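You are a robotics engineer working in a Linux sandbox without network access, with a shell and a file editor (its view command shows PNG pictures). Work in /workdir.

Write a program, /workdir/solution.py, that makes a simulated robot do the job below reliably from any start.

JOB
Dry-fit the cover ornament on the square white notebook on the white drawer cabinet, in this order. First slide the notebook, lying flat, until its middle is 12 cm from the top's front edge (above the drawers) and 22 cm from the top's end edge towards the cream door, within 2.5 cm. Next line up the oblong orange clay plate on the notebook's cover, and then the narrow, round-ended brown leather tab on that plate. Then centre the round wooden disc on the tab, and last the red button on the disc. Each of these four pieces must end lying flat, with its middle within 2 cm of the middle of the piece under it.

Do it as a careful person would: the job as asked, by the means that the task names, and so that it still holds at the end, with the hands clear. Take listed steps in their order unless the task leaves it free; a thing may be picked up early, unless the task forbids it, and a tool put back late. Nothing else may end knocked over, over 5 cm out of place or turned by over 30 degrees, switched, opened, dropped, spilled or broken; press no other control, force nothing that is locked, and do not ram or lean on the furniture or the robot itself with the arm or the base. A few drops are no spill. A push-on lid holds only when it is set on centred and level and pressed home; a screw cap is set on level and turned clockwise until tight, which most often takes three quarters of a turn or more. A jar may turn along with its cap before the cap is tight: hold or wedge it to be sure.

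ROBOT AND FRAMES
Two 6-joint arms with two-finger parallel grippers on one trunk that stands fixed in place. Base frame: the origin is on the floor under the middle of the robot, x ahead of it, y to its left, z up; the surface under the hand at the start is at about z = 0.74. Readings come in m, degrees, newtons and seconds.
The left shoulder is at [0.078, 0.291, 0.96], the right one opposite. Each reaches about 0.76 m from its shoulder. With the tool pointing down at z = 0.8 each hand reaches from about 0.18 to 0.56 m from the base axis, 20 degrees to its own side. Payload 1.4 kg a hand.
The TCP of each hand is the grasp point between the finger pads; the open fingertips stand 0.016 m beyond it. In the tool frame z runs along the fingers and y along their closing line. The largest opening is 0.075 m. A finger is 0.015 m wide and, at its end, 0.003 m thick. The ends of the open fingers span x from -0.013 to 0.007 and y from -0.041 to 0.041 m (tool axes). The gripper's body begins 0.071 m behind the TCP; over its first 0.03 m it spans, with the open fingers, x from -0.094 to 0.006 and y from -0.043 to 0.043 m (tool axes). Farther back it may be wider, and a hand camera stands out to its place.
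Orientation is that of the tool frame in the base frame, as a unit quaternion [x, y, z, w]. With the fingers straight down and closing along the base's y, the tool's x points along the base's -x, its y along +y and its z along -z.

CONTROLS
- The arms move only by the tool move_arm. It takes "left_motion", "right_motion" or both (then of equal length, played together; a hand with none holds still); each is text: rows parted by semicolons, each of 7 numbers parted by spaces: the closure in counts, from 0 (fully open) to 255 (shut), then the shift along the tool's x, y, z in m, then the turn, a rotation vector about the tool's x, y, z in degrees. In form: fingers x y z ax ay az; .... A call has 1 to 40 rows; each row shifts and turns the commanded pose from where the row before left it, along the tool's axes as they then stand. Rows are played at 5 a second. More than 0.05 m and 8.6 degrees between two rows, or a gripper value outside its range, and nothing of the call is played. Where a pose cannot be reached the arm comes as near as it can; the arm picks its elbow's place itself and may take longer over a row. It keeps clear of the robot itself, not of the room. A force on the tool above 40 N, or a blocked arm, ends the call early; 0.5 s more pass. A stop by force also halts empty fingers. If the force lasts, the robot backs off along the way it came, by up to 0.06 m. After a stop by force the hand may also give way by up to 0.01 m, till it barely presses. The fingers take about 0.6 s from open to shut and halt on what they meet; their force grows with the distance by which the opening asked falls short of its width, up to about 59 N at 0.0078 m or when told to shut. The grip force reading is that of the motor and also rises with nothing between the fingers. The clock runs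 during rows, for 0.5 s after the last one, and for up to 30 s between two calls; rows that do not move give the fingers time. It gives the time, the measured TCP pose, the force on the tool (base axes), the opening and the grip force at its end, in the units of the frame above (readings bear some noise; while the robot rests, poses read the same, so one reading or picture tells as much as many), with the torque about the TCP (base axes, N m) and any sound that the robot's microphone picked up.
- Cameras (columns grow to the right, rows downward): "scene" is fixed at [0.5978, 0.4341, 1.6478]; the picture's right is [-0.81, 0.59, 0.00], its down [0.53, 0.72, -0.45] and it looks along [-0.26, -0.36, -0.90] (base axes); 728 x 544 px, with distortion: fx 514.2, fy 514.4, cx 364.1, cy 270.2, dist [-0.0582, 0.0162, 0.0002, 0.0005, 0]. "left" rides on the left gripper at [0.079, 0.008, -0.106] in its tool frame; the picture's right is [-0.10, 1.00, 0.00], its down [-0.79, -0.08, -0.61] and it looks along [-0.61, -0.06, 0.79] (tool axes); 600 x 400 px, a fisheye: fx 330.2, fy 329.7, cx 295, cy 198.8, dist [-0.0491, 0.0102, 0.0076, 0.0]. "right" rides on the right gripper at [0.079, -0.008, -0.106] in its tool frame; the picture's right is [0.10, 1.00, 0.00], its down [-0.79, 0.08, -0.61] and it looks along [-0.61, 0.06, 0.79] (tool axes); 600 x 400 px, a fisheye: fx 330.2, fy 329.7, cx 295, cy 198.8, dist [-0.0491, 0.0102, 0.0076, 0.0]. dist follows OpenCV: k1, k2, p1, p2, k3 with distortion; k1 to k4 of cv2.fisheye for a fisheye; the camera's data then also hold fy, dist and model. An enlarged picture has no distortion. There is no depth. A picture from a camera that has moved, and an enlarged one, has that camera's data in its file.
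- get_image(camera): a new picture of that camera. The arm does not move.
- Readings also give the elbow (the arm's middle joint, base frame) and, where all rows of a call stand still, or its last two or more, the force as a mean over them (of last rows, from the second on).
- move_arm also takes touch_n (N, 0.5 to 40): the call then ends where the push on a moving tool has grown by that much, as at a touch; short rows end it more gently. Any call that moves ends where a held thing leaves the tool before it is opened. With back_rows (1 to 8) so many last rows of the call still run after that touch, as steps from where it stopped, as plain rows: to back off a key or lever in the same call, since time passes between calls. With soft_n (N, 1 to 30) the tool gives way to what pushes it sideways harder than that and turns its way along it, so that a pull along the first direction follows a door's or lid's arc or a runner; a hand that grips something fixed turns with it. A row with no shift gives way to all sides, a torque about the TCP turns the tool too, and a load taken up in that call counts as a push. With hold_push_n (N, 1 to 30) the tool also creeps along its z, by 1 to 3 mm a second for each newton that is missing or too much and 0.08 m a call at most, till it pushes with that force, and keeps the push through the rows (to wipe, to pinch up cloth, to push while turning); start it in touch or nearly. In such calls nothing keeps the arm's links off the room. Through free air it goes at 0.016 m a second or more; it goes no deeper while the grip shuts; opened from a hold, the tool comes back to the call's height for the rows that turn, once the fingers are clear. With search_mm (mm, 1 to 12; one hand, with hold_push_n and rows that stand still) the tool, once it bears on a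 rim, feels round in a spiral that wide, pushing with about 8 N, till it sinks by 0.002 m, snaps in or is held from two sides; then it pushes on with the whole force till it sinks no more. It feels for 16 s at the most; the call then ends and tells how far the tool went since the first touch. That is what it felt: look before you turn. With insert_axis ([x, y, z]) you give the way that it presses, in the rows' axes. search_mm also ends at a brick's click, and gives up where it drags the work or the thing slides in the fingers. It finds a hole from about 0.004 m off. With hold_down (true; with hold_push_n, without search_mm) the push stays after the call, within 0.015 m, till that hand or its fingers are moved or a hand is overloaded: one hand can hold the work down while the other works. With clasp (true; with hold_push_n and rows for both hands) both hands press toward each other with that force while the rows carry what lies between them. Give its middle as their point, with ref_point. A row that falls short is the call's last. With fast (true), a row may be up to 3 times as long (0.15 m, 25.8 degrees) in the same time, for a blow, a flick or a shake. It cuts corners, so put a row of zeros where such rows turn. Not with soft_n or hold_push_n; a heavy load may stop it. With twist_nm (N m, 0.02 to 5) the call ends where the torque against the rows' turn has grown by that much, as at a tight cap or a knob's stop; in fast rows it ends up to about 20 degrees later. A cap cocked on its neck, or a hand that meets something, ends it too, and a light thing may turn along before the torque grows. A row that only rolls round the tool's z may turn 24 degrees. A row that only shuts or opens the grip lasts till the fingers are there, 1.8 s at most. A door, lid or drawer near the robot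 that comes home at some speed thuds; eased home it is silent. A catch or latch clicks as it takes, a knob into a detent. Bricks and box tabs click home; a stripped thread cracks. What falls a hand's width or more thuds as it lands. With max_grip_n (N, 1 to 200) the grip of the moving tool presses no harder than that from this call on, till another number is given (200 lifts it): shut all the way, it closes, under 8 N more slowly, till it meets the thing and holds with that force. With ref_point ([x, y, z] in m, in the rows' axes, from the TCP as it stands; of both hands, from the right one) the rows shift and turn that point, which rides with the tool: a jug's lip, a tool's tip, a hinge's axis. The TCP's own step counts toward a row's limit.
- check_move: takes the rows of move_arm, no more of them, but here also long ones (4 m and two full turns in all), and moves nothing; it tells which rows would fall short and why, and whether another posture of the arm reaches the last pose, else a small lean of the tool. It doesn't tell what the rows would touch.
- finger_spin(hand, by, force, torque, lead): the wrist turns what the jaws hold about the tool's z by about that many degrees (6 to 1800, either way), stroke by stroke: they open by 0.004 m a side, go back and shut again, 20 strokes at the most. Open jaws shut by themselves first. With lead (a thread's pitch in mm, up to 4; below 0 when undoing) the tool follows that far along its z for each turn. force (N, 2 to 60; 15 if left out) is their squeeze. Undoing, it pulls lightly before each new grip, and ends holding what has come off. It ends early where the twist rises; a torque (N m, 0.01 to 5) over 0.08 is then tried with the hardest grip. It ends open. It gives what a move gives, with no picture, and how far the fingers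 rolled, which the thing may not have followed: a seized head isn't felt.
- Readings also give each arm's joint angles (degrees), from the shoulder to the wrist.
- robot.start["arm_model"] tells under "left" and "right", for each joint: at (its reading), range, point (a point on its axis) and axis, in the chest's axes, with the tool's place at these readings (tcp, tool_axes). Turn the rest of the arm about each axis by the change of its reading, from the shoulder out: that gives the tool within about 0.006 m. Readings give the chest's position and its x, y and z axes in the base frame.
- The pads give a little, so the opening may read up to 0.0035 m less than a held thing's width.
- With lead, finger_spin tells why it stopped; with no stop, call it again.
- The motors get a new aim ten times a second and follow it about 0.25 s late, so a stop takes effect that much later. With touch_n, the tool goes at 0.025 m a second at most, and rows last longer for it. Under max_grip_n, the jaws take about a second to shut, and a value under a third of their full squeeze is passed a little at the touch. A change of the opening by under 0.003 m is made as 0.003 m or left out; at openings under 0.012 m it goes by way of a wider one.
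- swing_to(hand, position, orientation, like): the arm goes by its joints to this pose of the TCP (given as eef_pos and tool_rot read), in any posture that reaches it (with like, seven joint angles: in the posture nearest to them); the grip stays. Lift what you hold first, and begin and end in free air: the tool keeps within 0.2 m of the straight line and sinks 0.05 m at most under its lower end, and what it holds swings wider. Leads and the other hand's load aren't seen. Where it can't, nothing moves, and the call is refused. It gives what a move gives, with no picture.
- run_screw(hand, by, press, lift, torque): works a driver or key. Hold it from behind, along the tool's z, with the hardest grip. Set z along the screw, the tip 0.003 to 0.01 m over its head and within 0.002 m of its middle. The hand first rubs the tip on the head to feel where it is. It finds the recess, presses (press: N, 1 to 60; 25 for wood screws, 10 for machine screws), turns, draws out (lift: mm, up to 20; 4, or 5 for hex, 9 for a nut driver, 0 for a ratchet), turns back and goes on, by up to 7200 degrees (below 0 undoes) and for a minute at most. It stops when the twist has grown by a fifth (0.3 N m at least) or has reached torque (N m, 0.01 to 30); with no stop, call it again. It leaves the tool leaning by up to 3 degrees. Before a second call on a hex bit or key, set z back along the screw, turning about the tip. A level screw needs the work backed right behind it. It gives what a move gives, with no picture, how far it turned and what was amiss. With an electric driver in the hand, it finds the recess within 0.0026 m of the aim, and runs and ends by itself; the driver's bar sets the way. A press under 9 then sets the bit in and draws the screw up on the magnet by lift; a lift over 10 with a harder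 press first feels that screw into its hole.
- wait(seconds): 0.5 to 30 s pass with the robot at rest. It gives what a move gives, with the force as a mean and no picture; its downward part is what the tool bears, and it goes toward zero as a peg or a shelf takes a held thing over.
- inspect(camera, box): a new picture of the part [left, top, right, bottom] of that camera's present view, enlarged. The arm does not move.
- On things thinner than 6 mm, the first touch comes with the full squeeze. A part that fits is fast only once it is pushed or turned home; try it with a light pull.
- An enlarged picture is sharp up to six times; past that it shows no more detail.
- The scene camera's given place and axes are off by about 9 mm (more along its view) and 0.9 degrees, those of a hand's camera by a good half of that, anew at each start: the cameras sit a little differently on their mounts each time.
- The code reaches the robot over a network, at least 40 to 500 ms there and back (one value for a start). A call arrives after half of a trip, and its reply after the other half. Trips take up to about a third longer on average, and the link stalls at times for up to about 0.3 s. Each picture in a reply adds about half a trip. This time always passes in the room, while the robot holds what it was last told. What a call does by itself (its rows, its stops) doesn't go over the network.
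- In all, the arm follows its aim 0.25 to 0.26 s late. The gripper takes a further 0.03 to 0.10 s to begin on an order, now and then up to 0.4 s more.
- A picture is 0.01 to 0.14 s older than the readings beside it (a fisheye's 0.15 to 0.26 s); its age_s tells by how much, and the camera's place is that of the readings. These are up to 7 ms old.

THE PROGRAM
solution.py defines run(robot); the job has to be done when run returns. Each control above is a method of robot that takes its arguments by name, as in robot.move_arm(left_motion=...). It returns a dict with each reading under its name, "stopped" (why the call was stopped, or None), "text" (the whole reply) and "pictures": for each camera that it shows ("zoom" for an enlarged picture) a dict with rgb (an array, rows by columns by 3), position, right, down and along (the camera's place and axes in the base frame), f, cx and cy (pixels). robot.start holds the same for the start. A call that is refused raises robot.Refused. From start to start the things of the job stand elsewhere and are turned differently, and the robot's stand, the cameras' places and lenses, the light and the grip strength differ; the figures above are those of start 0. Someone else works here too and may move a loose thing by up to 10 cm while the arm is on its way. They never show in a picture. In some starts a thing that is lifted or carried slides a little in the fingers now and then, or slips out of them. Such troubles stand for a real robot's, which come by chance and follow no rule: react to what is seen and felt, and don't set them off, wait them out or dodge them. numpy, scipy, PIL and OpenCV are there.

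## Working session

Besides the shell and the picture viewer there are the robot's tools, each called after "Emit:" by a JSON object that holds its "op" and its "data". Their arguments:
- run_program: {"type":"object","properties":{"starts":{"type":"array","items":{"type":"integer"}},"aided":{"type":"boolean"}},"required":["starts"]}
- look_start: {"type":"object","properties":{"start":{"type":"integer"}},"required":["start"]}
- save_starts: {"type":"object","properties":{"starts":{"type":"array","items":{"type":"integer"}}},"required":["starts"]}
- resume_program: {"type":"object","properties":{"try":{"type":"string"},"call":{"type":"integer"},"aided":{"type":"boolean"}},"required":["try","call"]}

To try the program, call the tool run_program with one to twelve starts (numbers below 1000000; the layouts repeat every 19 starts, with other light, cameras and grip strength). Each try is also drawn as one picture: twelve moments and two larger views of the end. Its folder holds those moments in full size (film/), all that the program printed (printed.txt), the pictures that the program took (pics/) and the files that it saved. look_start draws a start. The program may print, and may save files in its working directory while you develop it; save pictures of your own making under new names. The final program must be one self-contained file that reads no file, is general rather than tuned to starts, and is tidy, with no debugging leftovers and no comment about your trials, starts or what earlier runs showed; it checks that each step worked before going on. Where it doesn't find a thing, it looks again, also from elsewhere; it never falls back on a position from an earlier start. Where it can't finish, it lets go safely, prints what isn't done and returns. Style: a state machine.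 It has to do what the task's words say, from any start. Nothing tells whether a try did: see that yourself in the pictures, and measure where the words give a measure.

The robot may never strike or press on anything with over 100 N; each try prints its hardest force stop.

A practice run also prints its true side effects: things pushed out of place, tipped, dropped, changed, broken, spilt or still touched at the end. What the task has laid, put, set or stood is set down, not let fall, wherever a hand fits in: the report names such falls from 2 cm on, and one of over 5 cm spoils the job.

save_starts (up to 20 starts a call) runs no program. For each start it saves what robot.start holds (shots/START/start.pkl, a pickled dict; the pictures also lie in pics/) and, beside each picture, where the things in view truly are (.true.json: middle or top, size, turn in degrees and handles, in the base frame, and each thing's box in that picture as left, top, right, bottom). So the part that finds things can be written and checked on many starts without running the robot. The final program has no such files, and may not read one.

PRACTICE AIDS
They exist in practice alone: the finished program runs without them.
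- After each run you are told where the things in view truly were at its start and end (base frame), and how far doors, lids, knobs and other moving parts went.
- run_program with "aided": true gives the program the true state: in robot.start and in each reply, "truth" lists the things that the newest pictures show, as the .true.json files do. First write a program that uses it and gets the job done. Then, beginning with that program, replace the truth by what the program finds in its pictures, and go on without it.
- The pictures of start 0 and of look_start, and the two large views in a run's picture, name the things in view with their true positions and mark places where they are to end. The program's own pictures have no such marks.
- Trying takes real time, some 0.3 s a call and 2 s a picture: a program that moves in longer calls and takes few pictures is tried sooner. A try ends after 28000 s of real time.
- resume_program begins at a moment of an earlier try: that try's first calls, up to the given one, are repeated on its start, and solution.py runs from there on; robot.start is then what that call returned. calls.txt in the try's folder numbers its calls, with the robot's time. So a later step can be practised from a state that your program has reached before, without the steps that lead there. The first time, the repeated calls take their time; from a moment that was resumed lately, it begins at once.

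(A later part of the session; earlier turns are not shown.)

Emit:
{"op": "run_program", "data": {"starts": [45,46,47,48,49,50]}}

```text
start 45: the program ran to its end; ended at 461 s after 235 calls; force stops 0; side effects: none; picture: runs/032_start45/film.png
truly, at the start (base frame, m): notebook middle [0.484, 0.071, 0.75], turned 90.0 degrees; side cabinet top top [0.512, -0.15, 0.74], turned -90.0 degrees; polymer clay slab middle [0.373, -0.117, 0.744], turned 180.0 degrees; stiff leather tab middle [0.361, -0.248, 0.741], turned 180.0 degrees; wooden magnet blank middle [0.476, -0.214, 0.744], turned 62.0 degrees; coat button middle [0.343, 0.171, 0.742], turned -163.0 degrees; typewriter w key middle [0.419, -0.328, 0.778], slid to -0.0 (shut 0.0, open 0.003); typewriter q key middle [0.423, -0.317, 0.778], slid to -0.0 (shut 0.0, open 0.003); typewriter e key middle [0.414, -0.34, 0.778], slid to -0.0 (shut 0.0, open 0.003); typewriter a key middle [0.408, -0.317, 0.772], slid to -0.0 (shut 0.0, open 0.003); typewriter s key middle [0.403, -0.329, 0.772], slid to -0.0 (shut 0.0, open 0.003); typewriter d key middle [0.398, -0.341, 0.772], slid to -0.0 (shut 0.0, open 0.003); typewriter r key middle [0.409, -0.352, 0.778], slid to -0.0 (shut 0.0, open 0.003); typewriter z key middle [0.389, -0.323, 0.766], slid to -0.0 (shut 0.0, open 0.003); note card middle [0.454, -0.391, 0.819], turned -112.0 degrees; typewriter f key middle [0.393, -0.353, 0.772], slid to -0.0 (shut 0.0, open 0.003)
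truly, at the end (base frame, m): notebook middle [0.41, 0.011, 0.75], turned 89.0 degrees; side cabinet top top [0.512, -0.15, 0.74], turned -90.0 degrees; polymer clay slab middle [0.409, 0.013, 0.764], turned 179.0 degrees; stiff leather tab middle [0.409, 0.014, 0.769], turned 179.0 degrees; wooden magnet blank middle [0.41, 0.016, 0.774], turned 75.0 degrees; coat button middle [0.41, 0.015, 0.781], turned -172.0 degrees; typewriter space bar middle [0.363, -0.354, 0.762], slid to -0.0 (shut 0.0, open 0.003); typewriter c key middle [0.38, -0.347, 0.766], slid to -0.0 (shut 0.0, open 0.003); typewriter v key middle [0.375, -0.359, 0.766], slid to -0.0 (shut 0.0, open 0.003); typewriter x key middle [0.385, -0.335, 0.766], slid to -0.0 (shut 0.0, open 0.003); typewriter b key middle [0.37, -0.371, 0.766], slid to -0.0 (shut 0.0, open 0.003); typewriter z key middle [0.389, -0.323, 0.766], slid to -0.0 (shut 0.0, open 0.003); typewriter f key middle [0.393, -0.353, 0.772], slid to -0.0 (shut 0.0, open 0.003); typewriter g key middle [0.388, -0.364, 0.772], slid to -0.0 (shut 0.0, open 0.003); typewriter n key middle [0.365, -0.383, 0.766], slid to -0.0 (shut 0.0, open 0.003); typewriter d key middle [0.398, -0.341, 0.772], slid to -0.0 (shut 0.0, open 0.003)
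truly, parts that move: typewriter w key slides from 0 (shut) to 3 (open) mm: -0 at the start, -0 to -0 on the way, -0 at the end; typewriter q key slides from 0 (shut) to 3 (open) mm: -0 at the start, -0 to -0 on the way, -0 at the end; typewriter e key slides from 0 (shut) to 3 (open) mm: -0 at the start, -0 to -0 on the way, -0 at the end; typewriter a key slides from 0 (shut) to 3 (open) mm: -0 at the start, -0 to -0 on the way, -0 at the end; typewriter s key slides from 0 (shut) to 3 (open) mm: -0 at the start, -0 to -0 on the way, -0 at the end; typewriter d key slides from 0 (shut) to 3 (open) mm: -0 at the start, -0 to -0 on the way, -0 at the end; typewriter r key slides from 0 (shut) to 3 (open) mm: -0 at the start, -0 to -0 on the way, -0 at the end; typewriter z key slides from 0 (shut) to 3 (open) mm: -0 at the start, -0 to -0 on the way, -0 at the end
Done: the notebook is in its place, with plate, tab, disc and button stacked on it.

start 46: the program ran to its end; ended at 505 s after 264 calls; force stops 0; side effects: none; picture: runs/032_start46/film.png
truly, at the start (base frame, m): notebook middle [0.53, 0.09, 0.75], turned 180.0 degrees; side cabinet top top [0.512, -0.15, 0.74], turned -90.0 degrees; polymer clay slab middle [0.403, -0.151, 0.744], turned 180.0 degrees; stiff leather tab middle [0.448, -0.209, 0.741], turned 180.0 degrees; wooden magnet blank middle [0.556, -0.04, 0.744], turned 159.0 degrees; coat button middle [0.406, 0.212, 0.742], turned 71.0 degrees; typewriter a key middle [0.408, -0.317, 0.772], slid to -0.0 (shut 0.0, open 0.003); typewriter q key middle [0.423, -0.317, 0.778], slid to -0.0 (shut 0.0, open 0.003); typewriter z key middle [0.389, -0.323, 0.766], slid to -0.0 (shut 0.0, open 0.003); typewriter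 s key middle [0.403, -0.329, 0.772], slid to -0.0 (shut 0.0, open 0.003); typewriter w key middle [0.419, -0.328, 0.778], slid to -0.0 (shut 0.0, open 0.003); typewriter x key middle [0.385, -0.335, 0.766], slid to -0.0 (shut 0.0, open 0.003); typewriter d key middle [0.398, -0.341, 0.772], slid to -0.0 (shut 0.0, open 0.003); typewriter e key middle [0.414, -0.34, 0.778], slid to -0.0 (shut 0.0, open 0.003); typewriter c key middle [0.38, -0.347, 0.766], slid to -0.0 (shut 0.0, open 0.003); typewriter f key middle [0.393, -0.353, 0.772], slid to -0.0 (shut 0.0, open 0.003)
truly, at the end (base frame, m): notebook middle [0.414, 0.011, 0.75], turned 177.0 degrees; side cabinet top top [0.512, -0.15, 0.74], turned -90.0 degrees; polymer clay slab middle [0.411, 0.011, 0.764], turned 177.0 degrees; stiff leather tab middle [0.407, 0.009, 0.769], turned 177.0 degrees; wooden magnet blank middle [0.41, 0.011, 0.774], turned 170.0 degrees; coat button middle [0.411, 0.01, 0.781], turned 92.0 degrees; typewriter space bar middle [0.363, -0.354, 0.762], slid to -0.0 (shut 0.0, open 0.003); typewriter c key middle [0.38, -0.347, 0.766], slid to -0.0 (shut 0.0, open 0.003); typewriter v key middle [0.375, -0.359, 0.766], slid to -0.0 (shut 0.0, open 0.003); typewriter x key middle [0.385, -0.335, 0.766], slid to -0.0 (shut 0.0, open 0.003); typewriter b key middle [0.37, -0.371, 0.766], slid to -0.0 (shut 0.0, open 0.003); typewriter z key middle [0.389, -0.323, 0.766], slid to -0.0 (shut 0.0, open 0.003); typewriter f key middle [0.393, -0.353, 0.772], slid to -0.0 (shut 0.0, open 0.003); typewriter g key middle [0.388, -0.364, 0.772], slid to -0.0 (shut 0.0, open 0.003); typewriter n key middle [0.365, -0.383, 0.766], slid to -0.0 (shut 0.0, open 0.003); typewriter d key middle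 [0.398, -0.341, 0.772], slid to -0.0 (shut 0.0, open 0.003)
truly, parts that move: typewriter a key slides from 0 (shut) to 3 (open) mm: -0 at the start, -0 to -0 on the way, -0 at the end; typewriter q key slides from 0 (shut) to 3 (open) mm: -0 at the start, -0 to -0 on the way, -0 at the end; typewriter z key slides from 0 (shut) to 3 (open) mm: -0 at the start, -0 to -0 on the way, -0 at the end; typewriter s key slides from 0 (shut) to 3 (open) mm: -0 at the start, -0 to -0 on the way, -0 at the end; typewriter w key slides from 0 (shut) to 3 (open) mm: -0 at the start, -0 to -0 on the way, -0 at the end; typewriter x key slides from 0 (shut) to 3 (open) mm: -0 at the start, -0 to -0 on the way, -0 at the end; typewriter d key slides from 0 (shut) to 3 (open) mm: -0 at the start, -0 to -0 on the way, -0 at the end; typewriter e key slides from 0 (shut) to 3 (open) mm: -0 at the start, -0 to -0 on the way, -0 at the end
Done: the notebook is in its place, with plate, tab, disc and button stacked on it.

start 47: the program ran to its end; ended at 536 s after 265 calls; force stops 0; side effects: none; picture: runs/032_start47/film.png
truly, at the start (base frame, m): notebook middle [0.53, 0.14, 0.75], turned 180.0 degrees; side cabinet top top [0.512, -0.1, 0.74], turned -90.0 degrees; polymer clay slab middle [0.406, -0.055, 0.744], turned 180.0 degrees; stiff leather tab middle [0.354, -0.183, 0.741], turned 180.0 degrees; wooden magnet blank middle [0.439, -0.174, 0.744], turned 127.0 degrees; coat button middle [0.34, 0.223, 0.742], turned 56.0 degrees; typewriter a key middle [0.408, -0.267, 0.772], slid to -0.0 (shut 0.0, open 0.003); typewriter q key middle [0.423, -0.267, 0.778], slid to -0.0 (shut 0.0, open 0.003); typewriter z key middle [0.389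, -0.273, 0.766], slid to -0.0 (shut 0.0, open 0.003); typewriter s key middle [0.403, -0.279, 0.772], slid to -0.0 (shut 0.0, open 0.003); typewriter w key middle [0.419, -0.278, 0.778], slid to -0.0 (shut 0.0, open 0.003); typewriter x key middle [0.385, -0.285, 0.766], slid to -0.0 (shut 0.0, open 0.003); typewriter d key middle [0.398, -0.291, 0.772], slid to -0.0 (shut 0.0, open 0.003); typewriter e key middle [0.414, -0.29, 0.778], slid to -0.0 (shut 0.0, open 0.003); typewriter c key middle [0.38, -0.297, 0.766], slid to -0.0 (shut 0.0, open 0.003); typewriter f key middle [0.393, -0.303, 0.772], slid to -0.0 (shut 0.0, open 0.003)
truly, at the end (base frame, m): notebook middle [0.416, 0.062, 0.75], turned 178.0 degrees; side cabinet top top [0.512, -0.1, 0.74], turned -90.0 degrees; polymer clay slab middle [0.414, 0.063, 0.764], turned 178.0 degrees; stiff leather tab middle [0.413, 0.063, 0.769], turned 179.0 degrees; wooden magnet blank middle [0.416, 0.066, 0.774], turned 128.0 degrees; coat button middle [0.414, 0.066, 0.781], turned 51.0 degrees; typewriter m key middle [0.361, -0.345, 0.766], slid to -0.0 (shut 0.0, open 0.003); typewriter n key middle [0.365, -0.333, 0.766], slid to -0.0 (shut 0.0, open 0.003); typewriter k key middle [0.374, -0.35, 0.772], slid to -0.0 (shut 0.0, open 0.003); typewriter l key middle [0.369, -0.362, 0.772], slid to -0.0 (shut 0.0, open 0.003); typewriter j key middle [0.379, -0.338, 0.772], slid to -0.0 (shut 0.0, open 0.003); typewriter b key middle [0.37, -0.321, 0.766], slid to -0.0 (shut 0.0, open 0.003); typewriter h key middle [0.384, -0.326, 0.772], slid to -0.0 (shut 0.0, open 0.003); typewriter o key middle [0.385, -0.361, 0.778], slid to -0.0 (shut 0.0, open 0.003); typewriter i key middle [0.39, -0.35, 0.778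], slid to -0.0 (shut 0.0, open 0.003); typewriter space bar middle [0.363, -0.304, 0.762], slid to -0.0 (shut 0.0, open 0.003)
truly, parts that move: typewriter a key slides from 0 (shut) to 3 (open) mm: -0 at the start, -0 to -0 on the way, -0 at the end; typewriter q key slides from 0 (shut) to 3 (open) mm: -0 at the start, -0 to -0 on the way, -0 at the end; typewriter z key slides from 0 (shut) to 3 (open) mm: -0 at the start, -0 to -0 on the way, -0 at the end; typewriter s key slides from 0 (shut) to 3 (open) mm: -0 at the start, -0 to -0 on the way, -0 at the end; typewriter w key slides from 0 (shut) to 3 (open) mm: -0 at the start, -0 to -0 on the way, -0 at the end; typewriter x key slides from 0 (shut) to 3 (open) mm: -0 at the start, -0 to -0 on the way, -0 at the end; typewriter d key slides from 0 (shut) to 3 (open) mm: -0 at the start, -0 to -0 on the way, -0 at the end; typewriter e key slides from 0 (shut) to 3 (open) mm: -0 at the start, -0 to -0 on the way, -0 at the end
Done: the notebook is in its place, with plate, tab, disc and button stacked on it.

start 48: the program ran to its end; ended at 558 s after 283 calls; force stops 0; side effects: none; picture: runs/032_start48/film.png
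truly, at the start (base frame, m): notebook middle [0.53, 0.14, 0.75], turned 180.0 degrees; side cabinet top top [0.512, -0.1, 0.74], turned -90.0 degrees; polymer clay slab middle [0.498, -0.185, 0.744], turned 180.0 degrees; stiff leather tab middle [0.325, -0.201, 0.741], turned 180.0 degrees; wooden magnet blank middle [0.405, -0.099, 0.744], turned -36.0 degrees; coat button middle [0.394, 0.21, 0.742], turned -92.0 degrees; typewriter q key middle [0.423, -0.267, 0.778], slid to -0.0 (shut 0.0, open 0.003); typewriter a key middle [0.408, -0.267, 0.772], slid to -0.0 (shut 0.0, open 0.003); typewriter w key middle [0.419, -0.278, 0.778], slid to -0.0 (shut 0.0, open 0.003); typewriter s key middle [0.403, -0.279, 0.772], slid to -0.0 (shut 0.0, open 0.003); typewriter z key middle [0.389, -0.273, 0.766], slid to -0.0 (shut 0.0, open 0.003); typewriter e key middle [0.414, -0.29, 0.778], slid to -0.0 (shut 0.0, open 0.003); typewriter d key middle [0.398, -0.291, 0.772], slid to -0.0 (shut 0.0, open 0.003); typewriter x key middle [0.385, -0.285, 0.766], slid to -0.0 (shut 0.0, open 0.003); typewriter r key middle [0.409, -0.302, 0.778], slid to -0.0 (shut 0.0, open 0.003); typewriter f key middle [0.393, -0.303, 0.772], slid to -0.0 (shut 0.0, open 0.003)
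truly, at the end (base frame, m): notebook middle [0.422, 0.062, 0.75], turned 177.0 degrees; side cabinet top top [0.512, -0.1, 0.74], turned -90.0 degrees; polymer clay slab middle [0.419, 0.062, 0.764], turned 177.0 degrees; stiff leather tab middle [0.417, 0.061, 0.769], turned 178.0 degrees; wooden magnet blank middle [0.42, 0.063, 0.774], turned -36.0 degrees; coat button middle [0.418, 0.065, 0.781], turned -96.0 degrees; typewriter m key middle [0.361, -0.345, 0.766], slid to -0.0 (shut 0.0, open 0.003); typewriter n key middle [0.365, -0.333, 0.766], slid to -0.0 (shut 0.0, open 0.003); typewriter k key middle [0.374, -0.35, 0.772], slid to -0.0 (shut 0.0, open 0.003); typewriter b key middle [0.37, -0.321, 0.766], slid to -0.0 (shut 0.0, open 0.003); typewriter j key middle [0.379, -0.338, 0.772], slid to -0.0 (shut 0.0, open 0.003); typewriter space bar middle [0.363, -0.304, 0.762], slid to -0.0 (shut 0.0, open 0.003); typewriter l key middle [0.369, -0.362, 0.772], slid to -0.0 (shut 0.0, open 0.003); typewriter h key middle [0.384, -0.326, 0.772], slid to -0.0 (shut 0.0, open 0.003); typewriter v key middle [0.375, -0.309, 0.766], slid to -0.0 (shut 0.0, open 0.003); typewriter i key middle [0.39, -0.35, 0.778], slid to -0.0 (shut 0.0, open 0.003)
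truly, parts that move: typewriter q key slides from 0 (shut) to 3 (open) mm: -0 at the start, -0 to -0 on the way, -0 at the end; typewriter a key slides from 0 (shut) to 3 (open) mm: -0 at the start, -0 to -0 on the way, -0 at the end; typewriter w key slides from 0 (shut) to 3 (open) mm: -0 at the start, -0 to -0 on the way, -0 at the end; typewriter s key slides from 0 (shut) to 3 (open) mm: -0 at the start, -0 to -0 on the way, -0 at the end; typewriter z key slides from 0 (shut) to 3 (open) mm: -0 at the start, -0 to -0 on the way, -0 at the end; typewriter e key slides from 0 (shut) to 3 (open) mm: -0 at the start, -0 to -0 on the way, -0 at the end; typewriter d key slides from 0 (shut) to 3 (open) mm: -0 at the start, -0 to -0 on the way, -0 at the end; typewriter x key slides from 0 (shut) to 3 (open) mm: -0 at the start, -0 to -0 on the way, -0 at the end
Done: the notebook is in its place, with plate, tab, disc and button stacked on it.

start 49: the program ran to its end; ended at 486 s after 294 calls; force stops 0; side effects: none; picture: runs/032_start49/film.png
truly, at the start (base frame, m): notebook middle [0.543, 0.05, 0.75], turned 179.0 degrees; side cabinet top top [0.512, -0.15, 0.74], turned -90.0 degrees; polymer clay slab middle [0.436, -0.157, 0.744], turned 180.0 degrees; stiff leather tab middle [0.41, -0.212, 0.741], turned 180.0 degrees; wooden magnet blank middle [0.54, -0.211, 0.744], turned -149.0 degrees; coat button middle [0.403, 0.162, 0.742], turned -87.0 degrees; typewriter q key middle [0.423, -0.317, 0.778], slid to -0.0 (shut 0.0, open 0.003); typewriter a key middle [0.408, -0.317, 0.772], slid to -0.0 (shut 0.0, open 0.003); typewriter w key middle [0.419, -0.328, 0.778], slid to -0.0 (shut 0.0, open 0.003); typewriter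 z key middle [0.389, -0.323, 0.766], slid to -0.0 (shut 0.0, open 0.003); typewriter s key middle [0.403, -0.329, 0.772], slid to -0.0 (shut 0.0, open 0.003); typewriter e key middle [0.414, -0.34, 0.778], slid to -0.0 (shut 0.0, open 0.003); typewriter x key middle [0.385, -0.335, 0.766], slid to -0.0 (shut 0.0, open 0.003); typewriter d key middle [0.398, -0.341, 0.772], slid to -0.0 (shut 0.0, open 0.003); typewriter r key middle [0.409, -0.352, 0.778], slid to -0.0 (shut 0.0, open 0.003); typewriter c key middle [0.38, -0.347, 0.766], slid to -0.0 (shut 0.0, open 0.003)
truly, at the end (base frame, m): notebook middle [0.41, 0.013, 0.75], turned 175.0 degrees; side cabinet top top [0.512, -0.15, 0.74], turned -90.0 degrees; polymer clay slab middle [0.411, 0.016, 0.764], turned 175.0 degrees; stiff leather tab middle [0.407, 0.013, 0.769], turned 175.0 degrees; wooden magnet blank middle [0.407, 0.012, 0.774], turned -138.0 degrees; coat button middle [0.405, 0.012, 0.781], turned -98.0 degrees; typewriter space bar middle [0.363, -0.354, 0.762], slid to -0.0 (shut 0.0, open 0.003); typewriter c key middle [0.38, -0.347, 0.766], slid to -0.0 (shut 0.0, open 0.003); typewriter v key middle [0.375, -0.359, 0.766], slid to -0.0 (shut 0.0, open 0.003); typewriter x key middle [0.385, -0.335, 0.766], slid to -0.0 (shut 0.0, open 0.003); typewriter b key middle [0.37, -0.371, 0.766], slid to -0.0 (shut 0.0, open 0.003); typewriter z key middle [0.389, -0.323, 0.766], slid to -0.0 (shut 0.0, open 0.003); typewriter f key middle [0.393, -0.353, 0.772], slid to -0.0 (shut 0.0, open 0.003); typewriter g key middle [0.388, -0.364, 0.772], slid to -0.0 (shut 0.0, open 0.003); typewriter d key middle [0.398, -0.341, 0.772], slid to -0.0 (shut 0.0, open 0.003); typewriter h key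 middle [0.384, -0.376, 0.772], slid to -0.0 (shut 0.0, open 0.003)
truly, parts that move: typewriter q key slides from 0 (shut) to 3 (open) mm: -0 at the start, -0 to -0 on the way, -0 at the end; typewriter a key slides from 0 (shut) to 3 (open) mm: -0 at the start, -0 to -0 on the way, -0 at the end; typewriter w key slides from 0 (shut) to 3 (open) mm: -0 at the start, -0 to -0 on the way, -0 at the end; typewriter z key slides from 0 (shut) to 3 (open) mm: -0 at the start, -0 to -0 on the way, -0 at the end; typewriter s key slides from 0 (shut) to 3 (open) mm: -0 at the start, -0 to -0 on the way, -0 at the end; typewriter e key slides from 0 (shut) to 3 (open) mm: -0 at the start, -0 to -0 on the way, -0 at the end; typewriter x key slides from 0 (shut) to 3 (open) mm: -0 at the start, -0 to -0 on the way, -0 at the end; typewriter d key slides from 0 (shut) to 3 (open) mm: -0 at the start, -0 to -0 on the way, -0 at the end
Done: the notebook is in its place, with plate, tab, disc and button stacked on it.

start 50: the program ran to its end; ended at 570 s after 291 calls; force stops 0; side effects: none; picture: runs/032_start50/film.png
truly, at the start (base frame, m): notebook middle [0.58, 0.09, 0.75], turned 180.0 degrees; side cabinet top top [0.562, -0.15, 0.74], turned -90.0 degrees; polymer clay slab middle [0.409, -0.125, 0.744], turned 180.0 degrees; stiff leather tab middle [0.396, -0.211, 0.741], turned 180.0 degrees; wooden magnet blank middle [0.632, -0.098, 0.744], turned 114.0 degrees; coat button middle [0.447, 0.172, 0.742], turned 110.0 degrees; typewriter z key middle [0.439, -0.323, 0.766], slid to -0.0 (shut 0.0, open 0.003); typewriter a key middle [0.458, -0.317, 0.772], slid to -0.0 (shut 0.0, open 0.003); typewriter x key middle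 [0.435, -0.335, 0.766], slid to -0.0 (shut 0.0, open 0.003); typewriter s key middle [0.453, -0.329, 0.772], slid to -0.0 (shut 0.0, open 0.003); typewriter q key middle [0.473, -0.317, 0.778], slid to -0.0 (shut 0.0, open 0.003); typewriter w key middle [0.469, -0.328, 0.778], slid to -0.0 (shut 0.0, open 0.003); typewriter c key middle [0.43, -0.347, 0.766], slid to -0.0 (shut 0.0, open 0.003); typewriter d key middle [0.448, -0.341, 0.772], slid to -0.0 (shut 0.0, open 0.003); typewriter space bar middle [0.413, -0.354, 0.762], slid to -0.0 (shut 0.0, open 0.003); typewriter e key middle [0.464, -0.34, 0.778], slid to -0.0 (shut 0.0, open 0.003)
truly, at the end (base frame, m): notebook middle [0.475, 0.012, 0.75], turned 177.0 degrees; side cabinet top top [0.562, -0.15, 0.74], turned -90.0 degrees; polymer clay slab middle [0.471, 0.013, 0.764], turned 177.0 degrees; stiff leather tab middle [0.469, 0.014, 0.769], turned 177.0 degrees; wooden magnet blank middle [0.47, 0.015, 0.774], turned 121.0 degrees; coat button middle [0.469, 0.014, 0.781], turned 105.0 degrees; typewriter space bar middle [0.413, -0.354, 0.762], slid to -0.0 (shut 0.0, open 0.003); typewriter b key middle [0.42, -0.371, 0.766], slid to -0.0 (shut 0.0, open 0.003); typewriter v key middle [0.425, -0.359, 0.766], slid to -0.0 (shut 0.0, open 0.003); typewriter n key middle [0.415, -0.383, 0.766], slid to -0.0 (shut 0.0, open 0.003); typewriter c key middle [0.43, -0.347, 0.766], slid to -0.0 (shut 0.0, open 0.003); typewriter m key middle [0.411, -0.395, 0.766], slid to -0.0 (shut 0.0, open 0.003); typewriter x key middle [0.435, -0.335, 0.766], slid to -0.0 (shut 0.0, open 0.003); typewriter h key middle [0.434, -0.376, 0.772], slid to -0.0 (shut 0.0, open 0.003); typewriter z key middle [0.439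, -0.323, 0.766], slid to -0.0 (shut 0.0, open 0.003); typewriter g key middle [0.438, -0.365, 0.772], slid to -0.0 (shut 0.0, open 0.003)
truly, parts that move: typewriter z key slides from 0 (shut) to 3 (open) mm: -0 at the start, -0 to -0 on the way, -0 at the end; typewriter a key slides from 0 (shut) to 3 (open) mm: -0 at the start, -0 to -0 on the way, -0 at the end; typewriter x key slides from 0 (shut) to 3 (open) mm: -0 at the start, -0 to -0 on the way, -0 at the end; typewriter s key slides from 0 (shut) to 3 (open) mm: -0 at the start, -0 to -0 on the way, -0 at the end; typewriter q key slides from 0 (shut) to 3 (open) mm: -0 at the start, -0 to -0 on the way, -0 at the end; typewriter w key slides from 0 (shut) to 3 (open) mm: -0 at the start, -0 to -0 on the way, -0 at the end; typewriter c key slides from 0 (shut) to 3 (open) mm: -0 at the start, -0 to -0 on the way, -0 at the end; typewriter d key slides from 0 (shut) to 3 (open) mm: -0 at the start, -0 to -0 on the way, -0 at the end
Done: the notebook is in its place, with plate, tab, disc and button stacked on it.
```

Emit:
{"op": "run_program", "data": {"starts": [51,52,53,54,55,56]}}

```text
start 51: the program ran to its end; ended at 483 s after 262 calls; force stops 0; side effects: none; picture: runs/033_start51/film.png
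truly, at the start (base frame, m): notebook middle [0.53, 0.09, 0.75], turned 180.0 degrees; side cabinet top top [0.512, -0.15, 0.74], turned -90.0 degrees; polymer clay slab middle [0.376, -0.145, 0.744], turned 180.0 degrees; stiff leather tab middle [0.514, -0.23, 0.741], turned 180.0 degrees; wooden magnet blank middle [0.545, -0.092, 0.744], turned -49.0 degrees; coat button middle [0.349, 0.164, 0.742], turned 150.0 degrees; typewriter a key middle [0.408, -0.317, 0.772], slid to -0.0 (shut 0.0, open 0.003); typewriter q key middle [0.423, -0.317, 0.778], slid to -0.0 (shut 0.0, open 0.003); typewriter z key middle [0.389, -0.323, 0.766], slid to -0.0 (shut 0.0, open 0.003); typewriter s key middle [0.403, -0.329, 0.772], slid to -0.0 (shut 0.0, open 0.003); typewriter w key middle [0.419, -0.328, 0.778], slid to -0.0 (shut 0.0, open 0.003); typewriter x key middle [0.385, -0.335, 0.766], slid to -0.0 (shut 0.0, open 0.003); typewriter d key middle [0.398, -0.341, 0.772], slid to -0.0 (shut 0.0, open 0.003); typewriter e key middle [0.414, -0.34, 0.778], slid to -0.0 (shut 0.0, open 0.003); typewriter c key middle [0.38, -0.347, 0.766], slid to -0.0 (shut 0.0, open 0.003); typewriter f key middle [0.393, -0.353, 0.772], slid to -0.0 (shut 0.0, open 0.003)
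truly, at the end (base frame, m): notebook middle [0.415, 0.007, 0.75], turned 178.0 degrees; side cabinet top top [0.512, -0.15, 0.74], turned -90.0 degrees; polymer clay slab middle [0.412, 0.007, 0.764], turned 178.0 degrees; stiff leather tab middle [0.416, 0.008, 0.769], turned 179.0 degrees; wooden magnet blank middle [0.415, 0.008, 0.774], turned -37.0 degrees; coat button middle [0.416, 0.007, 0.781], turned 140.0 degrees; typewriter space bar middle [0.363, -0.354, 0.762], slid to -0.0 (shut 0.0, open 0.003); typewriter c key middle [0.38, -0.347, 0.766], slid to -0.0 (shut 0.0, open 0.003); typewriter x key middle [0.385, -0.335, 0.766], slid to -0.0 (shut 0.0, open 0.003); typewriter v key middle [0.375, -0.359, 0.766], slid to -0.0 (shut 0.0, open 0.003); typewriter z key middle [0.389, -0.323, 0.766], slid to -0.0 (shut 0.0, open 0.003); typewriter b key middle [0.37, -0.371, 0.766], slid to -0.0 (shut 0.0, open 0.003); typewriter f key middle [0.393, -0.353, 0.772], slid to -0.0 (shut 0.0, open 0.003); typewriter d key middle [0.398, -0.341, 0.772], slid to -0.0 (shut 0.0, open 0.003); typewriter g key middle [0.388, -0.364, 0.772], slid to -0.0 (shut 0.0, open 0.003); typewriter n key middle [0.365, -0.383, 0.766], slid to -0.0 (shut 0.0, open 0.003)
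truly, parts that move: typewriter a key slides from 0 (shut) to 3 (open) mm: -0 at the start, -0 to -0 on the way, -0 at the end; typewriter q key slides from 0 (shut) to 3 (open) mm: -0 at the start, -0 to -0 on the way, -0 at the end; typewriter z key slides from 0 (shut) to 3 (open) mm: -0 at the start, -0 to -0 on the way, -0 at the end; typewriter s key slides from 0 (shut) to 3 (open) mm: -0 at the start, -0 to -0 on the way, -0 at the end; typewriter w key slides from 0 (shut) to 3 (open) mm: -0 at the start, -0 to -0 on the way, -0 at the end; typewriter x key slides from 0 (shut) to 3 (open) mm: -0 at the start, -0 to -0 on the way, -0 at the end; typewriter d key slides from 0 (shut) to 3 (open) mm: -0 at the start, -0 to -0 on the way, -0 at the end; typewriter e key slides from 0 (shut) to 3 (open) mm: -0 at the start, -0 to -0 on the way, -0 at the end
Done: the notebook is in its place, with plate, tab, disc and button stacked on it.

start 52: the program ran to its end; ended at 667 s after 324 calls; force stops 0; side effects: none; picture: runs/033_start52/film.png
truly, at the start (base frame, m): notebook middle [0.53, 0.09, 0.75], turned 180.0 degrees; side cabinet top top [0.512, -0.15, 0.74], turned -90.0 degrees; polymer clay slab middle [0.446, -0.182, 0.744], turned 180.0 degrees; stiff leather tab middle [0.392, -0.229, 0.741], turned 180.0 degrees; wooden magnet blank middle [0.595, -0.123, 0.744], turned 49.0 degrees; coat button middle [0.392, 0.162, 0.742], turned -71.0 degrees; typewriter a key middle [0.408, -0.317, 0.772], slid to -0.0 (shut 0.0, open 0.003); typewriter z key middle [0.389, -0.323, 0.766], slid to -0.0 (shut 0.0, open 0.003); typewriter q key middle [0.423, -0.317, 0.778], slid to -0.0 (shut 0.0, open 0.003); typewriter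 s key middle [0.403, -0.329, 0.772], slid to -0.0 (shut 0.0, open 0.003); typewriter w key middle [0.419, -0.328, 0.778], slid to -0.0 (shut 0.0, open 0.003); typewriter x key middle [0.385, -0.335, 0.766], slid to -0.0 (shut 0.0, open 0.003); typewriter d key middle [0.398, -0.341, 0.772], slid to -0.0 (shut 0.0, open 0.003); typewriter e key middle [0.414, -0.34, 0.778], slid to -0.0 (shut 0.0, open 0.003); typewriter c key middle [0.38, -0.347, 0.766], slid to -0.0 (shut 0.0, open 0.003); typewriter space bar middle [0.363, -0.354, 0.762], slid to -0.0 (shut 0.0, open 0.003)
truly, at the end (base frame, m): notebook middle [0.411, 0.01, 0.75], turned 177.0 degrees; side cabinet top top [0.512, -0.15, 0.74], turned -90.0 degrees; polymer clay slab middle [0.41, 0.01, 0.764], turned 176.0 degrees; stiff leather tab middle [0.409, 0.01, 0.769], turned 177.0 degrees; wooden magnet blank middle [0.409, 0.012, 0.774], turned 61.0 degrees; coat button middle [0.408, 0.012, 0.781], turned -88.0 degrees; typewriter space bar middle [0.363, -0.354, 0.762], slid to -0.0 (shut 0.0, open 0.003); typewriter c key middle [0.38, -0.347, 0.766], slid to -0.0 (shut 0.0, open 0.003); typewriter v key middle [0.375, -0.359, 0.766], slid to -0.0 (shut 0.0, open 0.003); typewriter x key middle [0.385, -0.335, 0.766], slid to -0.0 (shut 0.0, open 0.003); typewriter b key middle [0.37, -0.371, 0.766], slid to -0.0 (shut 0.0, open 0.003); typewriter z key middle [0.389, -0.323, 0.766], slid to -0.0 (shut 0.0, open 0.003); typewriter f key middle [0.393, -0.353, 0.772], slid to -0.0 (shut 0.0, open 0.003); typewriter g key middle [0.388, -0.364, 0.772], slid to -0.0 (shut 0.0, open 0.003); typewriter n key middle [0.365, -0.383, 0.766], slid to -0.0 (shut 0.0, open 0.003); typewriter d key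 middle [0.398, -0.341, 0.772], slid to -0.0 (shut 0.0, open 0.003)
truly, parts that move: typewriter a key slides from 0 (shut) to 3 (open) mm: -0 at the start, -0 to -0 on the way, -0 at the end; typewriter z key slides from 0 (shut) to 3 (open) mm: -0 at the start, -0 to -0 on the way, -0 at the end; typewriter q key slides from 0 (shut) to 3 (open) mm: -0 at the start, -0 to -0 on the way, -0 at the end; typewriter s key slides from 0 (shut) to 3 (open) mm: -0 at the start, -0 to -0 on the way, -0 at the end; typewriter w key slides from 0 (shut) to 3 (open) mm: -0 at the start, -0 to -0 on the way, -0 at the end; typewriter x key slides from 0 (shut) to 3 (open) mm: -0 at the start, -0 to -0 on the way, -0 at the end; typewriter d key slides from 0 (shut) to 3 (open) mm: -0 at the start, -0 to -0 on the way, -0 at the end; typewriter e key slides from 0 (shut) to 3 (open) mm: -0 at the start, -0 to -0 on the way, -0 at the end
Done: the notebook is in its place, with plate, tab, disc and button stacked on it.

start 53: the program ran to its end; ended at 571 s after 309 calls; force stops 0; side effects: none; picture: runs/033_start53/film.png
truly, at the start (base frame, m): notebook middle [0.53, 0.04, 0.75], turned 180.0 degrees; side cabinet top top [0.512, -0.2, 0.74], turned -90.0 degrees; polymer clay slab middle [0.346, -0.181, 0.744], turned 180.0 degrees; stiff leather tab middle [0.378, -0.29, 0.741], turned 180.0 degrees; wooden magnet blank middle [0.539, -0.293, 0.744], turned -98.0 degrees; coat button middle [0.372, 0.152, 0.742], turned -70.0 degrees; typewriter a key middle [0.408, -0.367, 0.772], slid to -0.0 (shut 0.0, open 0.003); typewriter q key middle [0.423, -0.367, 0.778], slid to -0.0 (shut 0.0, open 0.003); typewriter z key middle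 [0.389, -0.373, 0.766], slid to -0.0 (shut 0.0, open 0.003); typewriter w key middle [0.419, -0.378, 0.778], slid to -0.0 (shut 0.0, open 0.003); typewriter s key middle [0.403, -0.379, 0.772], slid to -0.0 (shut 0.0, open 0.003); typewriter x key middle [0.385, -0.385, 0.766], slid to -0.0 (shut 0.0, open 0.003); typewriter e key middle [0.414, -0.39, 0.778], slid to -0.0 (shut 0.0, open 0.003); typewriter d key middle [0.398, -0.391, 0.772], slid to -0.0 (shut 0.0, open 0.003); typewriter c key middle [0.38, -0.397, 0.766], slid to -0.0 (shut 0.0, open 0.003); typewriter r key middle [0.409, -0.402, 0.778], slid to -0.0 (shut 0.0, open 0.003)
truly, at the end (base frame, m): notebook middle [0.411, -0.041, 0.75], turned 179.0 degrees; side cabinet top top [0.512, -0.2, 0.74], turned -90.0 degrees; polymer clay slab middle [0.411, -0.04, 0.764], turned 179.0 degrees; stiff leather tab middle [0.405, -0.042, 0.769], turned 179.0 degrees; wooden magnet blank middle [0.409, -0.04, 0.774], turned -91.0 degrees; coat button middle [0.408, -0.04, 0.781], turned -69.0 degrees; typewriter z key middle [0.389, -0.373, 0.766], slid to -0.0 (shut 0.0, open 0.003); typewriter x key middle [0.385, -0.385, 0.766], slid to -0.0 (shut 0.0, open 0.003); typewriter space bar middle [0.363, -0.404, 0.762], slid to -0.0 (shut 0.0, open 0.003); typewriter c key middle [0.38, -0.397, 0.766], slid to -0.0 (shut 0.0, open 0.003); typewriter a key middle [0.408, -0.367, 0.772], slid to -0.0 (shut 0.0, open 0.003); typewriter s key middle [0.403, -0.379, 0.772], slid to -0.0 (shut 0.0, open 0.003); typewriter d key middle [0.398, -0.391, 0.772], slid to -0.0 (shut 0.0, open 0.003); typewriter v key middle [0.375, -0.409, 0.766], slid to -0.0 (shut 0.0, open 0.003); typewriter f key middle [0.393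, -0.403, 0.772], slid to -0.0 (shut 0.0, open 0.003); typewriter q key middle [0.423, -0.367, 0.778], slid to -0.0 (shut 0.0, open 0.003)
truly, parts that move: typewriter a key slides from 0 (shut) to 3 (open) mm: -0 at the start, -0 to -0 on the way, -0 at the end; typewriter q key slides from 0 (shut) to 3 (open) mm: -0 at the start, -0 to -0 on the way, -0 at the end; typewriter z key slides from 0 (shut) to 3 (open) mm: -0 at the start, -0 to -0 on the way, -0 at the end; typewriter w key slides from 0 (shut) to 3 (open) mm: -0 at the start, -0 to -0 on the way, -0 at the end; typewriter s key slides from 0 (shut) to 3 (open) mm: -0 at the start, -0 to -0 on the way, -0 at the end; typewriter x key slides from 0 (shut) to 3 (open) mm: -0 at the start, -0 to -0 on the way, -0 at the end; typewriter e key slides from 0 (shut) to 3 (open) mm: -0 at the start, -0 to -0 on the way, -0 at the end; typewriter d key slides from 0 (shut) to 3 (open) mm: -0 at the start, -0 to -0 on the way, -0 at the end
Done: the notebook is in its place, with plate, tab, disc and button stacked on it.

start 54: the program ran to its end; ended at 544 s after 317 calls; force stops 1, the hardest at 40 N; side effects: none; picture: runs/033_start54/film.png
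truly, at the start (base frame, m): notebook middle [0.53, 0.14, 0.75], turned 180.0 degrees; side cabinet top top [0.512, -0.1, 0.74], turned -90.0 degrees; polymer clay slab middle [0.343, -0.058, 0.744], turned 180.0 degrees; stiff leather tab middle [0.414, -0.189, 0.741], turned 180.0 degrees; wooden magnet blank middle [0.482, -0.116, 0.744], turned 29.0 degrees; coat button middle [0.315, 0.21, 0.742], turned 154.0 degrees; typewriter a key middle [0.408, -0.267, 0.772], slid to -0.0 (shut 0.0, open 0.003); typewriter z key middle [0.389, -0.273, 0.766], slid to -0.0 (shut 0.0, open 0.003); typewriter q key middle [0.423, -0.267, 0.778], slid to -0.0 (shut 0.0, open 0.003); typewriter s key middle [0.403, -0.279, 0.772], slid to -0.0 (shut 0.0, open 0.003); typewriter x key middle [0.385, -0.285, 0.766], slid to -0.0 (shut 0.0, open 0.003); typewriter w key middle [0.419, -0.278, 0.778], slid to -0.0 (shut 0.0, open 0.003); typewriter d key middle [0.398, -0.291, 0.772], slid to -0.0 (shut 0.0, open 0.003); typewriter e key middle [0.414, -0.29, 0.778], slid to -0.0 (shut 0.0, open 0.003); typewriter c key middle [0.38, -0.297, 0.766], slid to -0.0 (shut 0.0, open 0.003); typewriter space bar middle [0.363, -0.304, 0.762], slid to -0.0 (shut 0.0, open 0.003)
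truly, at the end (base frame, m): notebook middle [0.409, 0.054, 0.75], turned 176.0 degrees; side cabinet top top [0.512, -0.1, 0.74], turned -90.0 degrees; polymer clay slab middle [0.408, 0.055, 0.764], turned 176.0 degrees; stiff leather tab middle [0.406, 0.053, 0.769], turned 176.0 degrees; wooden magnet blank middle [0.406, 0.052, 0.774], turned 30.0 degrees; coat button middle [0.406, 0.051, 0.781], turned 147.0 degrees; typewriter m key middle [0.361, -0.345, 0.766], slid to -0.0 (shut 0.0, open 0.003); typewriter n key middle [0.365, -0.333, 0.766], slid to -0.0 (shut 0.0, open 0.003); typewriter k key middle [0.374, -0.35, 0.772], slid to -0.0 (shut 0.0, open 0.003); typewriter j key middle [0.379, -0.338, 0.772], slid to -0.0 (shut 0.0, open 0.003); typewriter b key middle [0.37, -0.321, 0.766], slid to -0.0 (shut 0.0, open 0.003); typewriter l key middle [0.369, -0.362, 0.772], slid to -0.0 (shut 0.0, open 0.003); typewriter space bar middle [0.363, -0.304, 0.762], slid to -0.0 (shut 0.0, open 0.003); typewriter h key middle [0.384, -0.326, 0.772], slid to -0.0 (shut 0.0, open 0.003); typewriter i key middle [0.39, -0.35, 0.778], slid to -0.0 (shut 0.0, open 0.003); typewriter o key middle [0.385, -0.361, 0.778], slid to -0.0 (shut 0.0, open 0.003)
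truly, parts that move: typewriter a key slides from 0 (shut) to 3 (open) mm: -0 at the start, -0 to -0 on the way, -0 at the end; typewriter z key slides from 0 (shut) to 3 (open) mm: -0 at the start, -0 to -0 on the way, -0 at the end; typewriter q key slides from 0 (shut) to 3 (open) mm: -0 at the start, -0 to -0 on the way, -0 at the end; typewriter s key slides from 0 (shut) to 3 (open) mm: -0 at the start, -0 to -0 on the way, -0 at the end; typewriter x key slides from 0 (shut) to 3 (open) mm: -0 at the start, -0 to -0 on the way, -0 at the end; typewriter w key slides from 0 (shut) to 3 (open) mm: -0 at the start, -0 to -0 on the way, -0 at the end; typewriter d key slides from 0 (shut) to 3 (open) mm: -0 at the start, -0 to -0 on the way, -0 at the end; typewriter e key slides from 0 (shut) to 3 (open) mm: -0 at the start, -0 to -0 on the way, -0 at the end
Done: the notebook is in its place, with plate, tab, disc and button stacked on it.

start 55: the program ran to its end; ended at 545 s after 284 calls; force stops 0; side effects: none; picture: runs/033_start55/film.png
truly, at the start (base frame, m): notebook middle [0.53, 0.04, 0.75], turned 180.0 degrees; side cabinet top top [0.512, -0.2, 0.74], turned -90.0 degrees; polymer clay slab middle [0.465, -0.189, 0.744], turned 180.0 degrees; stiff leather tab middle [0.415, -0.272, 0.741], turned 180.0 degrees; wooden magnet blank middle [0.573, -0.163, 0.744], turned 35.0 degrees; coat button middle [0.366, 0.111, 0.742], turned -43.0 degrees; typewriter a key middle [0.408, -0.367, 0.772], slid to -0.0 (shut 0.0, open 0.003); typewriter q key middle [0.423, -0.367, 0.778], slid to -0.0 (shut 0.0, open 0.003); typewriter z key middle [0.389, -0.373, 0.766], slid to -0.0 (shut 0.0, open 0.003); typewriter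 s key middle [0.403, -0.379, 0.772], slid to -0.0 (shut 0.0, open 0.003); typewriter w key middle [0.419, -0.378, 0.778], slid to -0.0 (shut 0.0, open 0.003); typewriter x key middle [0.385, -0.385, 0.766], slid to -0.0 (shut 0.0, open 0.003); typewriter d key middle [0.398, -0.391, 0.772], slid to -0.0 (shut 0.0, open 0.003); typewriter e key middle [0.414, -0.39, 0.778], slid to -0.0 (shut 0.0, open 0.003); typewriter c key middle [0.38, -0.397, 0.766], slid to -0.0 (shut 0.0, open 0.003); typewriter f key middle [0.393, -0.403, 0.772], slid to -0.0 (shut 0.0, open 0.003)
truly, at the end (base frame, m): notebook middle [0.416, -0.04, 0.75], turned 178.0 degrees; side cabinet top top [0.512, -0.2, 0.74], turned -90.0 degrees; polymer clay slab middle [0.413, -0.042, 0.764], turned 178.0 degrees; stiff leather tab middle [0.409, -0.045, 0.769], turned 178.0 degrees; wooden magnet blank middle [0.413, -0.042, 0.774], turned 38.0 degrees; coat button middle [0.411, -0.042, 0.781], turned -42.0 degrees; typewriter z key middle [0.389, -0.373, 0.766], slid to -0.0 (shut 0.0, open 0.003); typewriter x key middle [0.385, -0.385, 0.766], slid to -0.0 (shut 0.0, open 0.003); typewriter space bar middle [0.363, -0.404, 0.762], slid to -0.0 (shut 0.0, open 0.003); typewriter c key middle [0.38, -0.397, 0.766], slid to -0.0 (shut 0.0, open 0.003); typewriter a key middle [0.408, -0.367, 0.772], slid to -0.0 (shut 0.0, open 0.003); typewriter s key middle [0.403, -0.379, 0.772], slid to -0.0 (shut 0.0, open 0.003); typewriter d key middle [0.398, -0.391, 0.772], slid to -0.0 (shut 0.0, open 0.003); typewriter v key middle [0.375, -0.409, 0.766], slid to -0.0 (shut 0.0, open 0.003); typewriter f key middle [0.393, -0.403, 0.772], slid to -0.0 (shut 0.0, open 0.003); typewriter b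 key middle [0.37, -0.421, 0.766], slid to -0.0 (shut 0.0, open 0.003)
truly, parts that move: typewriter a key slides from 0 (shut) to 3 (open) mm: -0 at the start, -0 to -0 on the way, -0 at the end; typewriter q key slides from 0 (shut) to 3 (open) mm: -0 at the start, -0 to -0 on the way, -0 at the end; typewriter z key slides from 0 (shut) to 3 (open) mm: -0 at the start, -0 to -0 on the way, -0 at the end; typewriter s key slides from 0 (shut) to 3 (open) mm: -0 at the start, -0 to -0 on the way, -0 at the end; typewriter w key slides from 0 (shut) to 3 (open) mm: -0 at the start, -0 to -0 on the way, -0 at the end; typewriter x key slides from 0 (shut) to 3 (open) mm: -0 at the start, -0 to -0 on the way, -0 at the end; typewriter d key slides from 0 (shut) to 3 (open) mm: -0 at the start, -0 to -0 on the way, -0 at the end; typewriter e key slides from 0 (shut) to 3 (open) mm: -0 at the start, -0 to -0 on the way, -0 at the end
Done: the notebook is in its place, with plate, tab, disc and button stacked on it.

start 56: the program ran to its end; ended at 581 s after 285 calls; force stops 0; side effects: none; picture: runs/033_start56/film.png
truly, at the start (base frame, m): notebook middle [0.526, 0.051, 0.75], turned 1.0 degrees; side cabinet top top [0.562, -0.2, 0.74], turned -90.0 degrees; polymer clay slab middle [0.413, -0.222, 0.744], turned 180.0 degrees; stiff leather tab middle [0.392, -0.295, 0.741], turned 180.0 degrees; wooden magnet blank middle [0.525, -0.216, 0.744], turned -145.0 degrees; coat button middle [0.4, 0.114, 0.742], turned 171.0 degrees; typewriter z key middle [0.439, -0.373, 0.766], slid to -0.0 (shut 0.0, open 0.003); typewriter a key middle [0.458, -0.367, 0.772], slid to -0.0 (shut 0.0, open 0.003); typewriter x key middle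 [0.435, -0.385, 0.766], slid to -0.0 (shut 0.0, open 0.003); typewriter s key middle [0.453, -0.379, 0.772], slid to -0.0 (shut 0.0, open 0.003); typewriter q key middle [0.473, -0.367, 0.778], slid to -0.0 (shut 0.0, open 0.003); typewriter d key middle [0.448, -0.391, 0.772], slid to -0.0 (shut 0.0, open 0.003); typewriter w key middle [0.469, -0.378, 0.778], slid to -0.0 (shut 0.0, open 0.003); typewriter c key middle [0.43, -0.397, 0.766], slid to -0.0 (shut 0.0, open 0.003); typewriter space bar middle [0.413, -0.404, 0.762], slid to -0.0 (shut 0.0, open 0.003); typewriter e key middle [0.464, -0.39, 0.778], slid to -0.0 (shut 0.0, open 0.003)
truly, at the end (base frame, m): notebook middle [0.471, -0.037, 0.75], turned 0.0 degrees; side cabinet top top [0.562, -0.2, 0.74], turned -90.0 degrees; polymer clay slab middle [0.469, -0.036, 0.764], turned -179.0 degrees; stiff leather tab middle [0.469, -0.034, 0.769], turned 179.0 degrees; wooden magnet blank middle [0.473, -0.031, 0.774], turned -144.0 degrees; coat button middle [0.475, -0.031, 0.781], turned 160.0 degrees; typewriter space bar middle [0.413, -0.404, 0.762], slid to -0.0 (shut 0.0, open 0.003); typewriter z key middle [0.439, -0.373, 0.766], slid to -0.0 (shut 0.0, open 0.003); typewriter x key middle [0.435, -0.385, 0.766], slid to -0.0 (shut 0.0, open 0.003); typewriter s key middle [0.453, -0.379, 0.772], slid to -0.0 (shut 0.0, open 0.003); typewriter d key middle [0.448, -0.391, 0.772], slid to -0.0 (shut 0.0, open 0.003); typewriter a key middle [0.458, -0.367, 0.772], slid to -0.0 (shut 0.0, open 0.003); typewriter f key middle [0.443, -0.403, 0.772], slid to -0.0 (shut 0.0, open 0.003); typewriter n key middle [0.415, -0.433, 0.766], slid to -0.0 (shut 0.0, open 0.003); typewriter g key middle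 [0.438, -0.415, 0.772], slid to -0.0 (shut 0.0, open 0.003); typewriter m key middle [0.411, -0.445, 0.766], slid to -0.0 (shut 0.0, open 0.003)
truly, parts that move: typewriter z key slides from 0 (shut) to 3 (open) mm: -0 at the start, -0 to -0 on the way, -0 at the end; typewriter a key slides from 0 (shut) to 3 (open) mm: -0 at the start, -0 to -0 on the way, -0 at the end; typewriter x key slides from 0 (shut) to 3 (open) mm: -0 at the start, -0 to -0 on the way, -0 at the end; typewriter s key slides from 0 (shut) to 3 (open) mm: -0 at the start, -0 to -0 on the way, -0 at the end; typewriter q key slides from 0 (shut) to 3 (open) mm: -0 at the start, -0 to -0 on the way, -0 at the end; typewriter d key slides from 0 (shut) to 3 (open) mm: -0 at the start, -0 to -0 on the way, -0 at the end; typewriter w key slides from 0 (shut) to 3 (open) mm: -0 at the start, -0 to -0 on the way, -0 at the end; typewriter c key slides from 0 (shut) to 3 (open) mm: -0 at the start, -0 to -0 on the way, -0 at the end
Done: the notebook is in its place, with plate, tab, disc and button stacked on it.
```

```bash
cd /workdir/runs; ls 033_start54; head -5 033_start54/calls.txt | cut -c1-300; for d in 032_* 033_*; do echo "$d: $(grep -ciE 'stop|left the tool|thud' $d/calls.txt)"; done; grep -niE "stop|left the tool|thud" 032_*/calls.txt 033_*/calls.txt | cut -c1-400
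```

```text
calls.txt
film
film.png
pics
printed.txt
solution.py
1 2.7 s move_arm
2 5.7 s move_arm
3 6.8 s wait
4 6.8 s get_image
5 12.6 s move_arm
032_start45: 0
032_start46: 0
032_start47: 0
032_start48: 0
032_start49: 0
032_start50: 0
033_start51: 0
033_start52: 0
033_start53: 0
033_start54: 0
033_start55: 0
033_start56: 0
```

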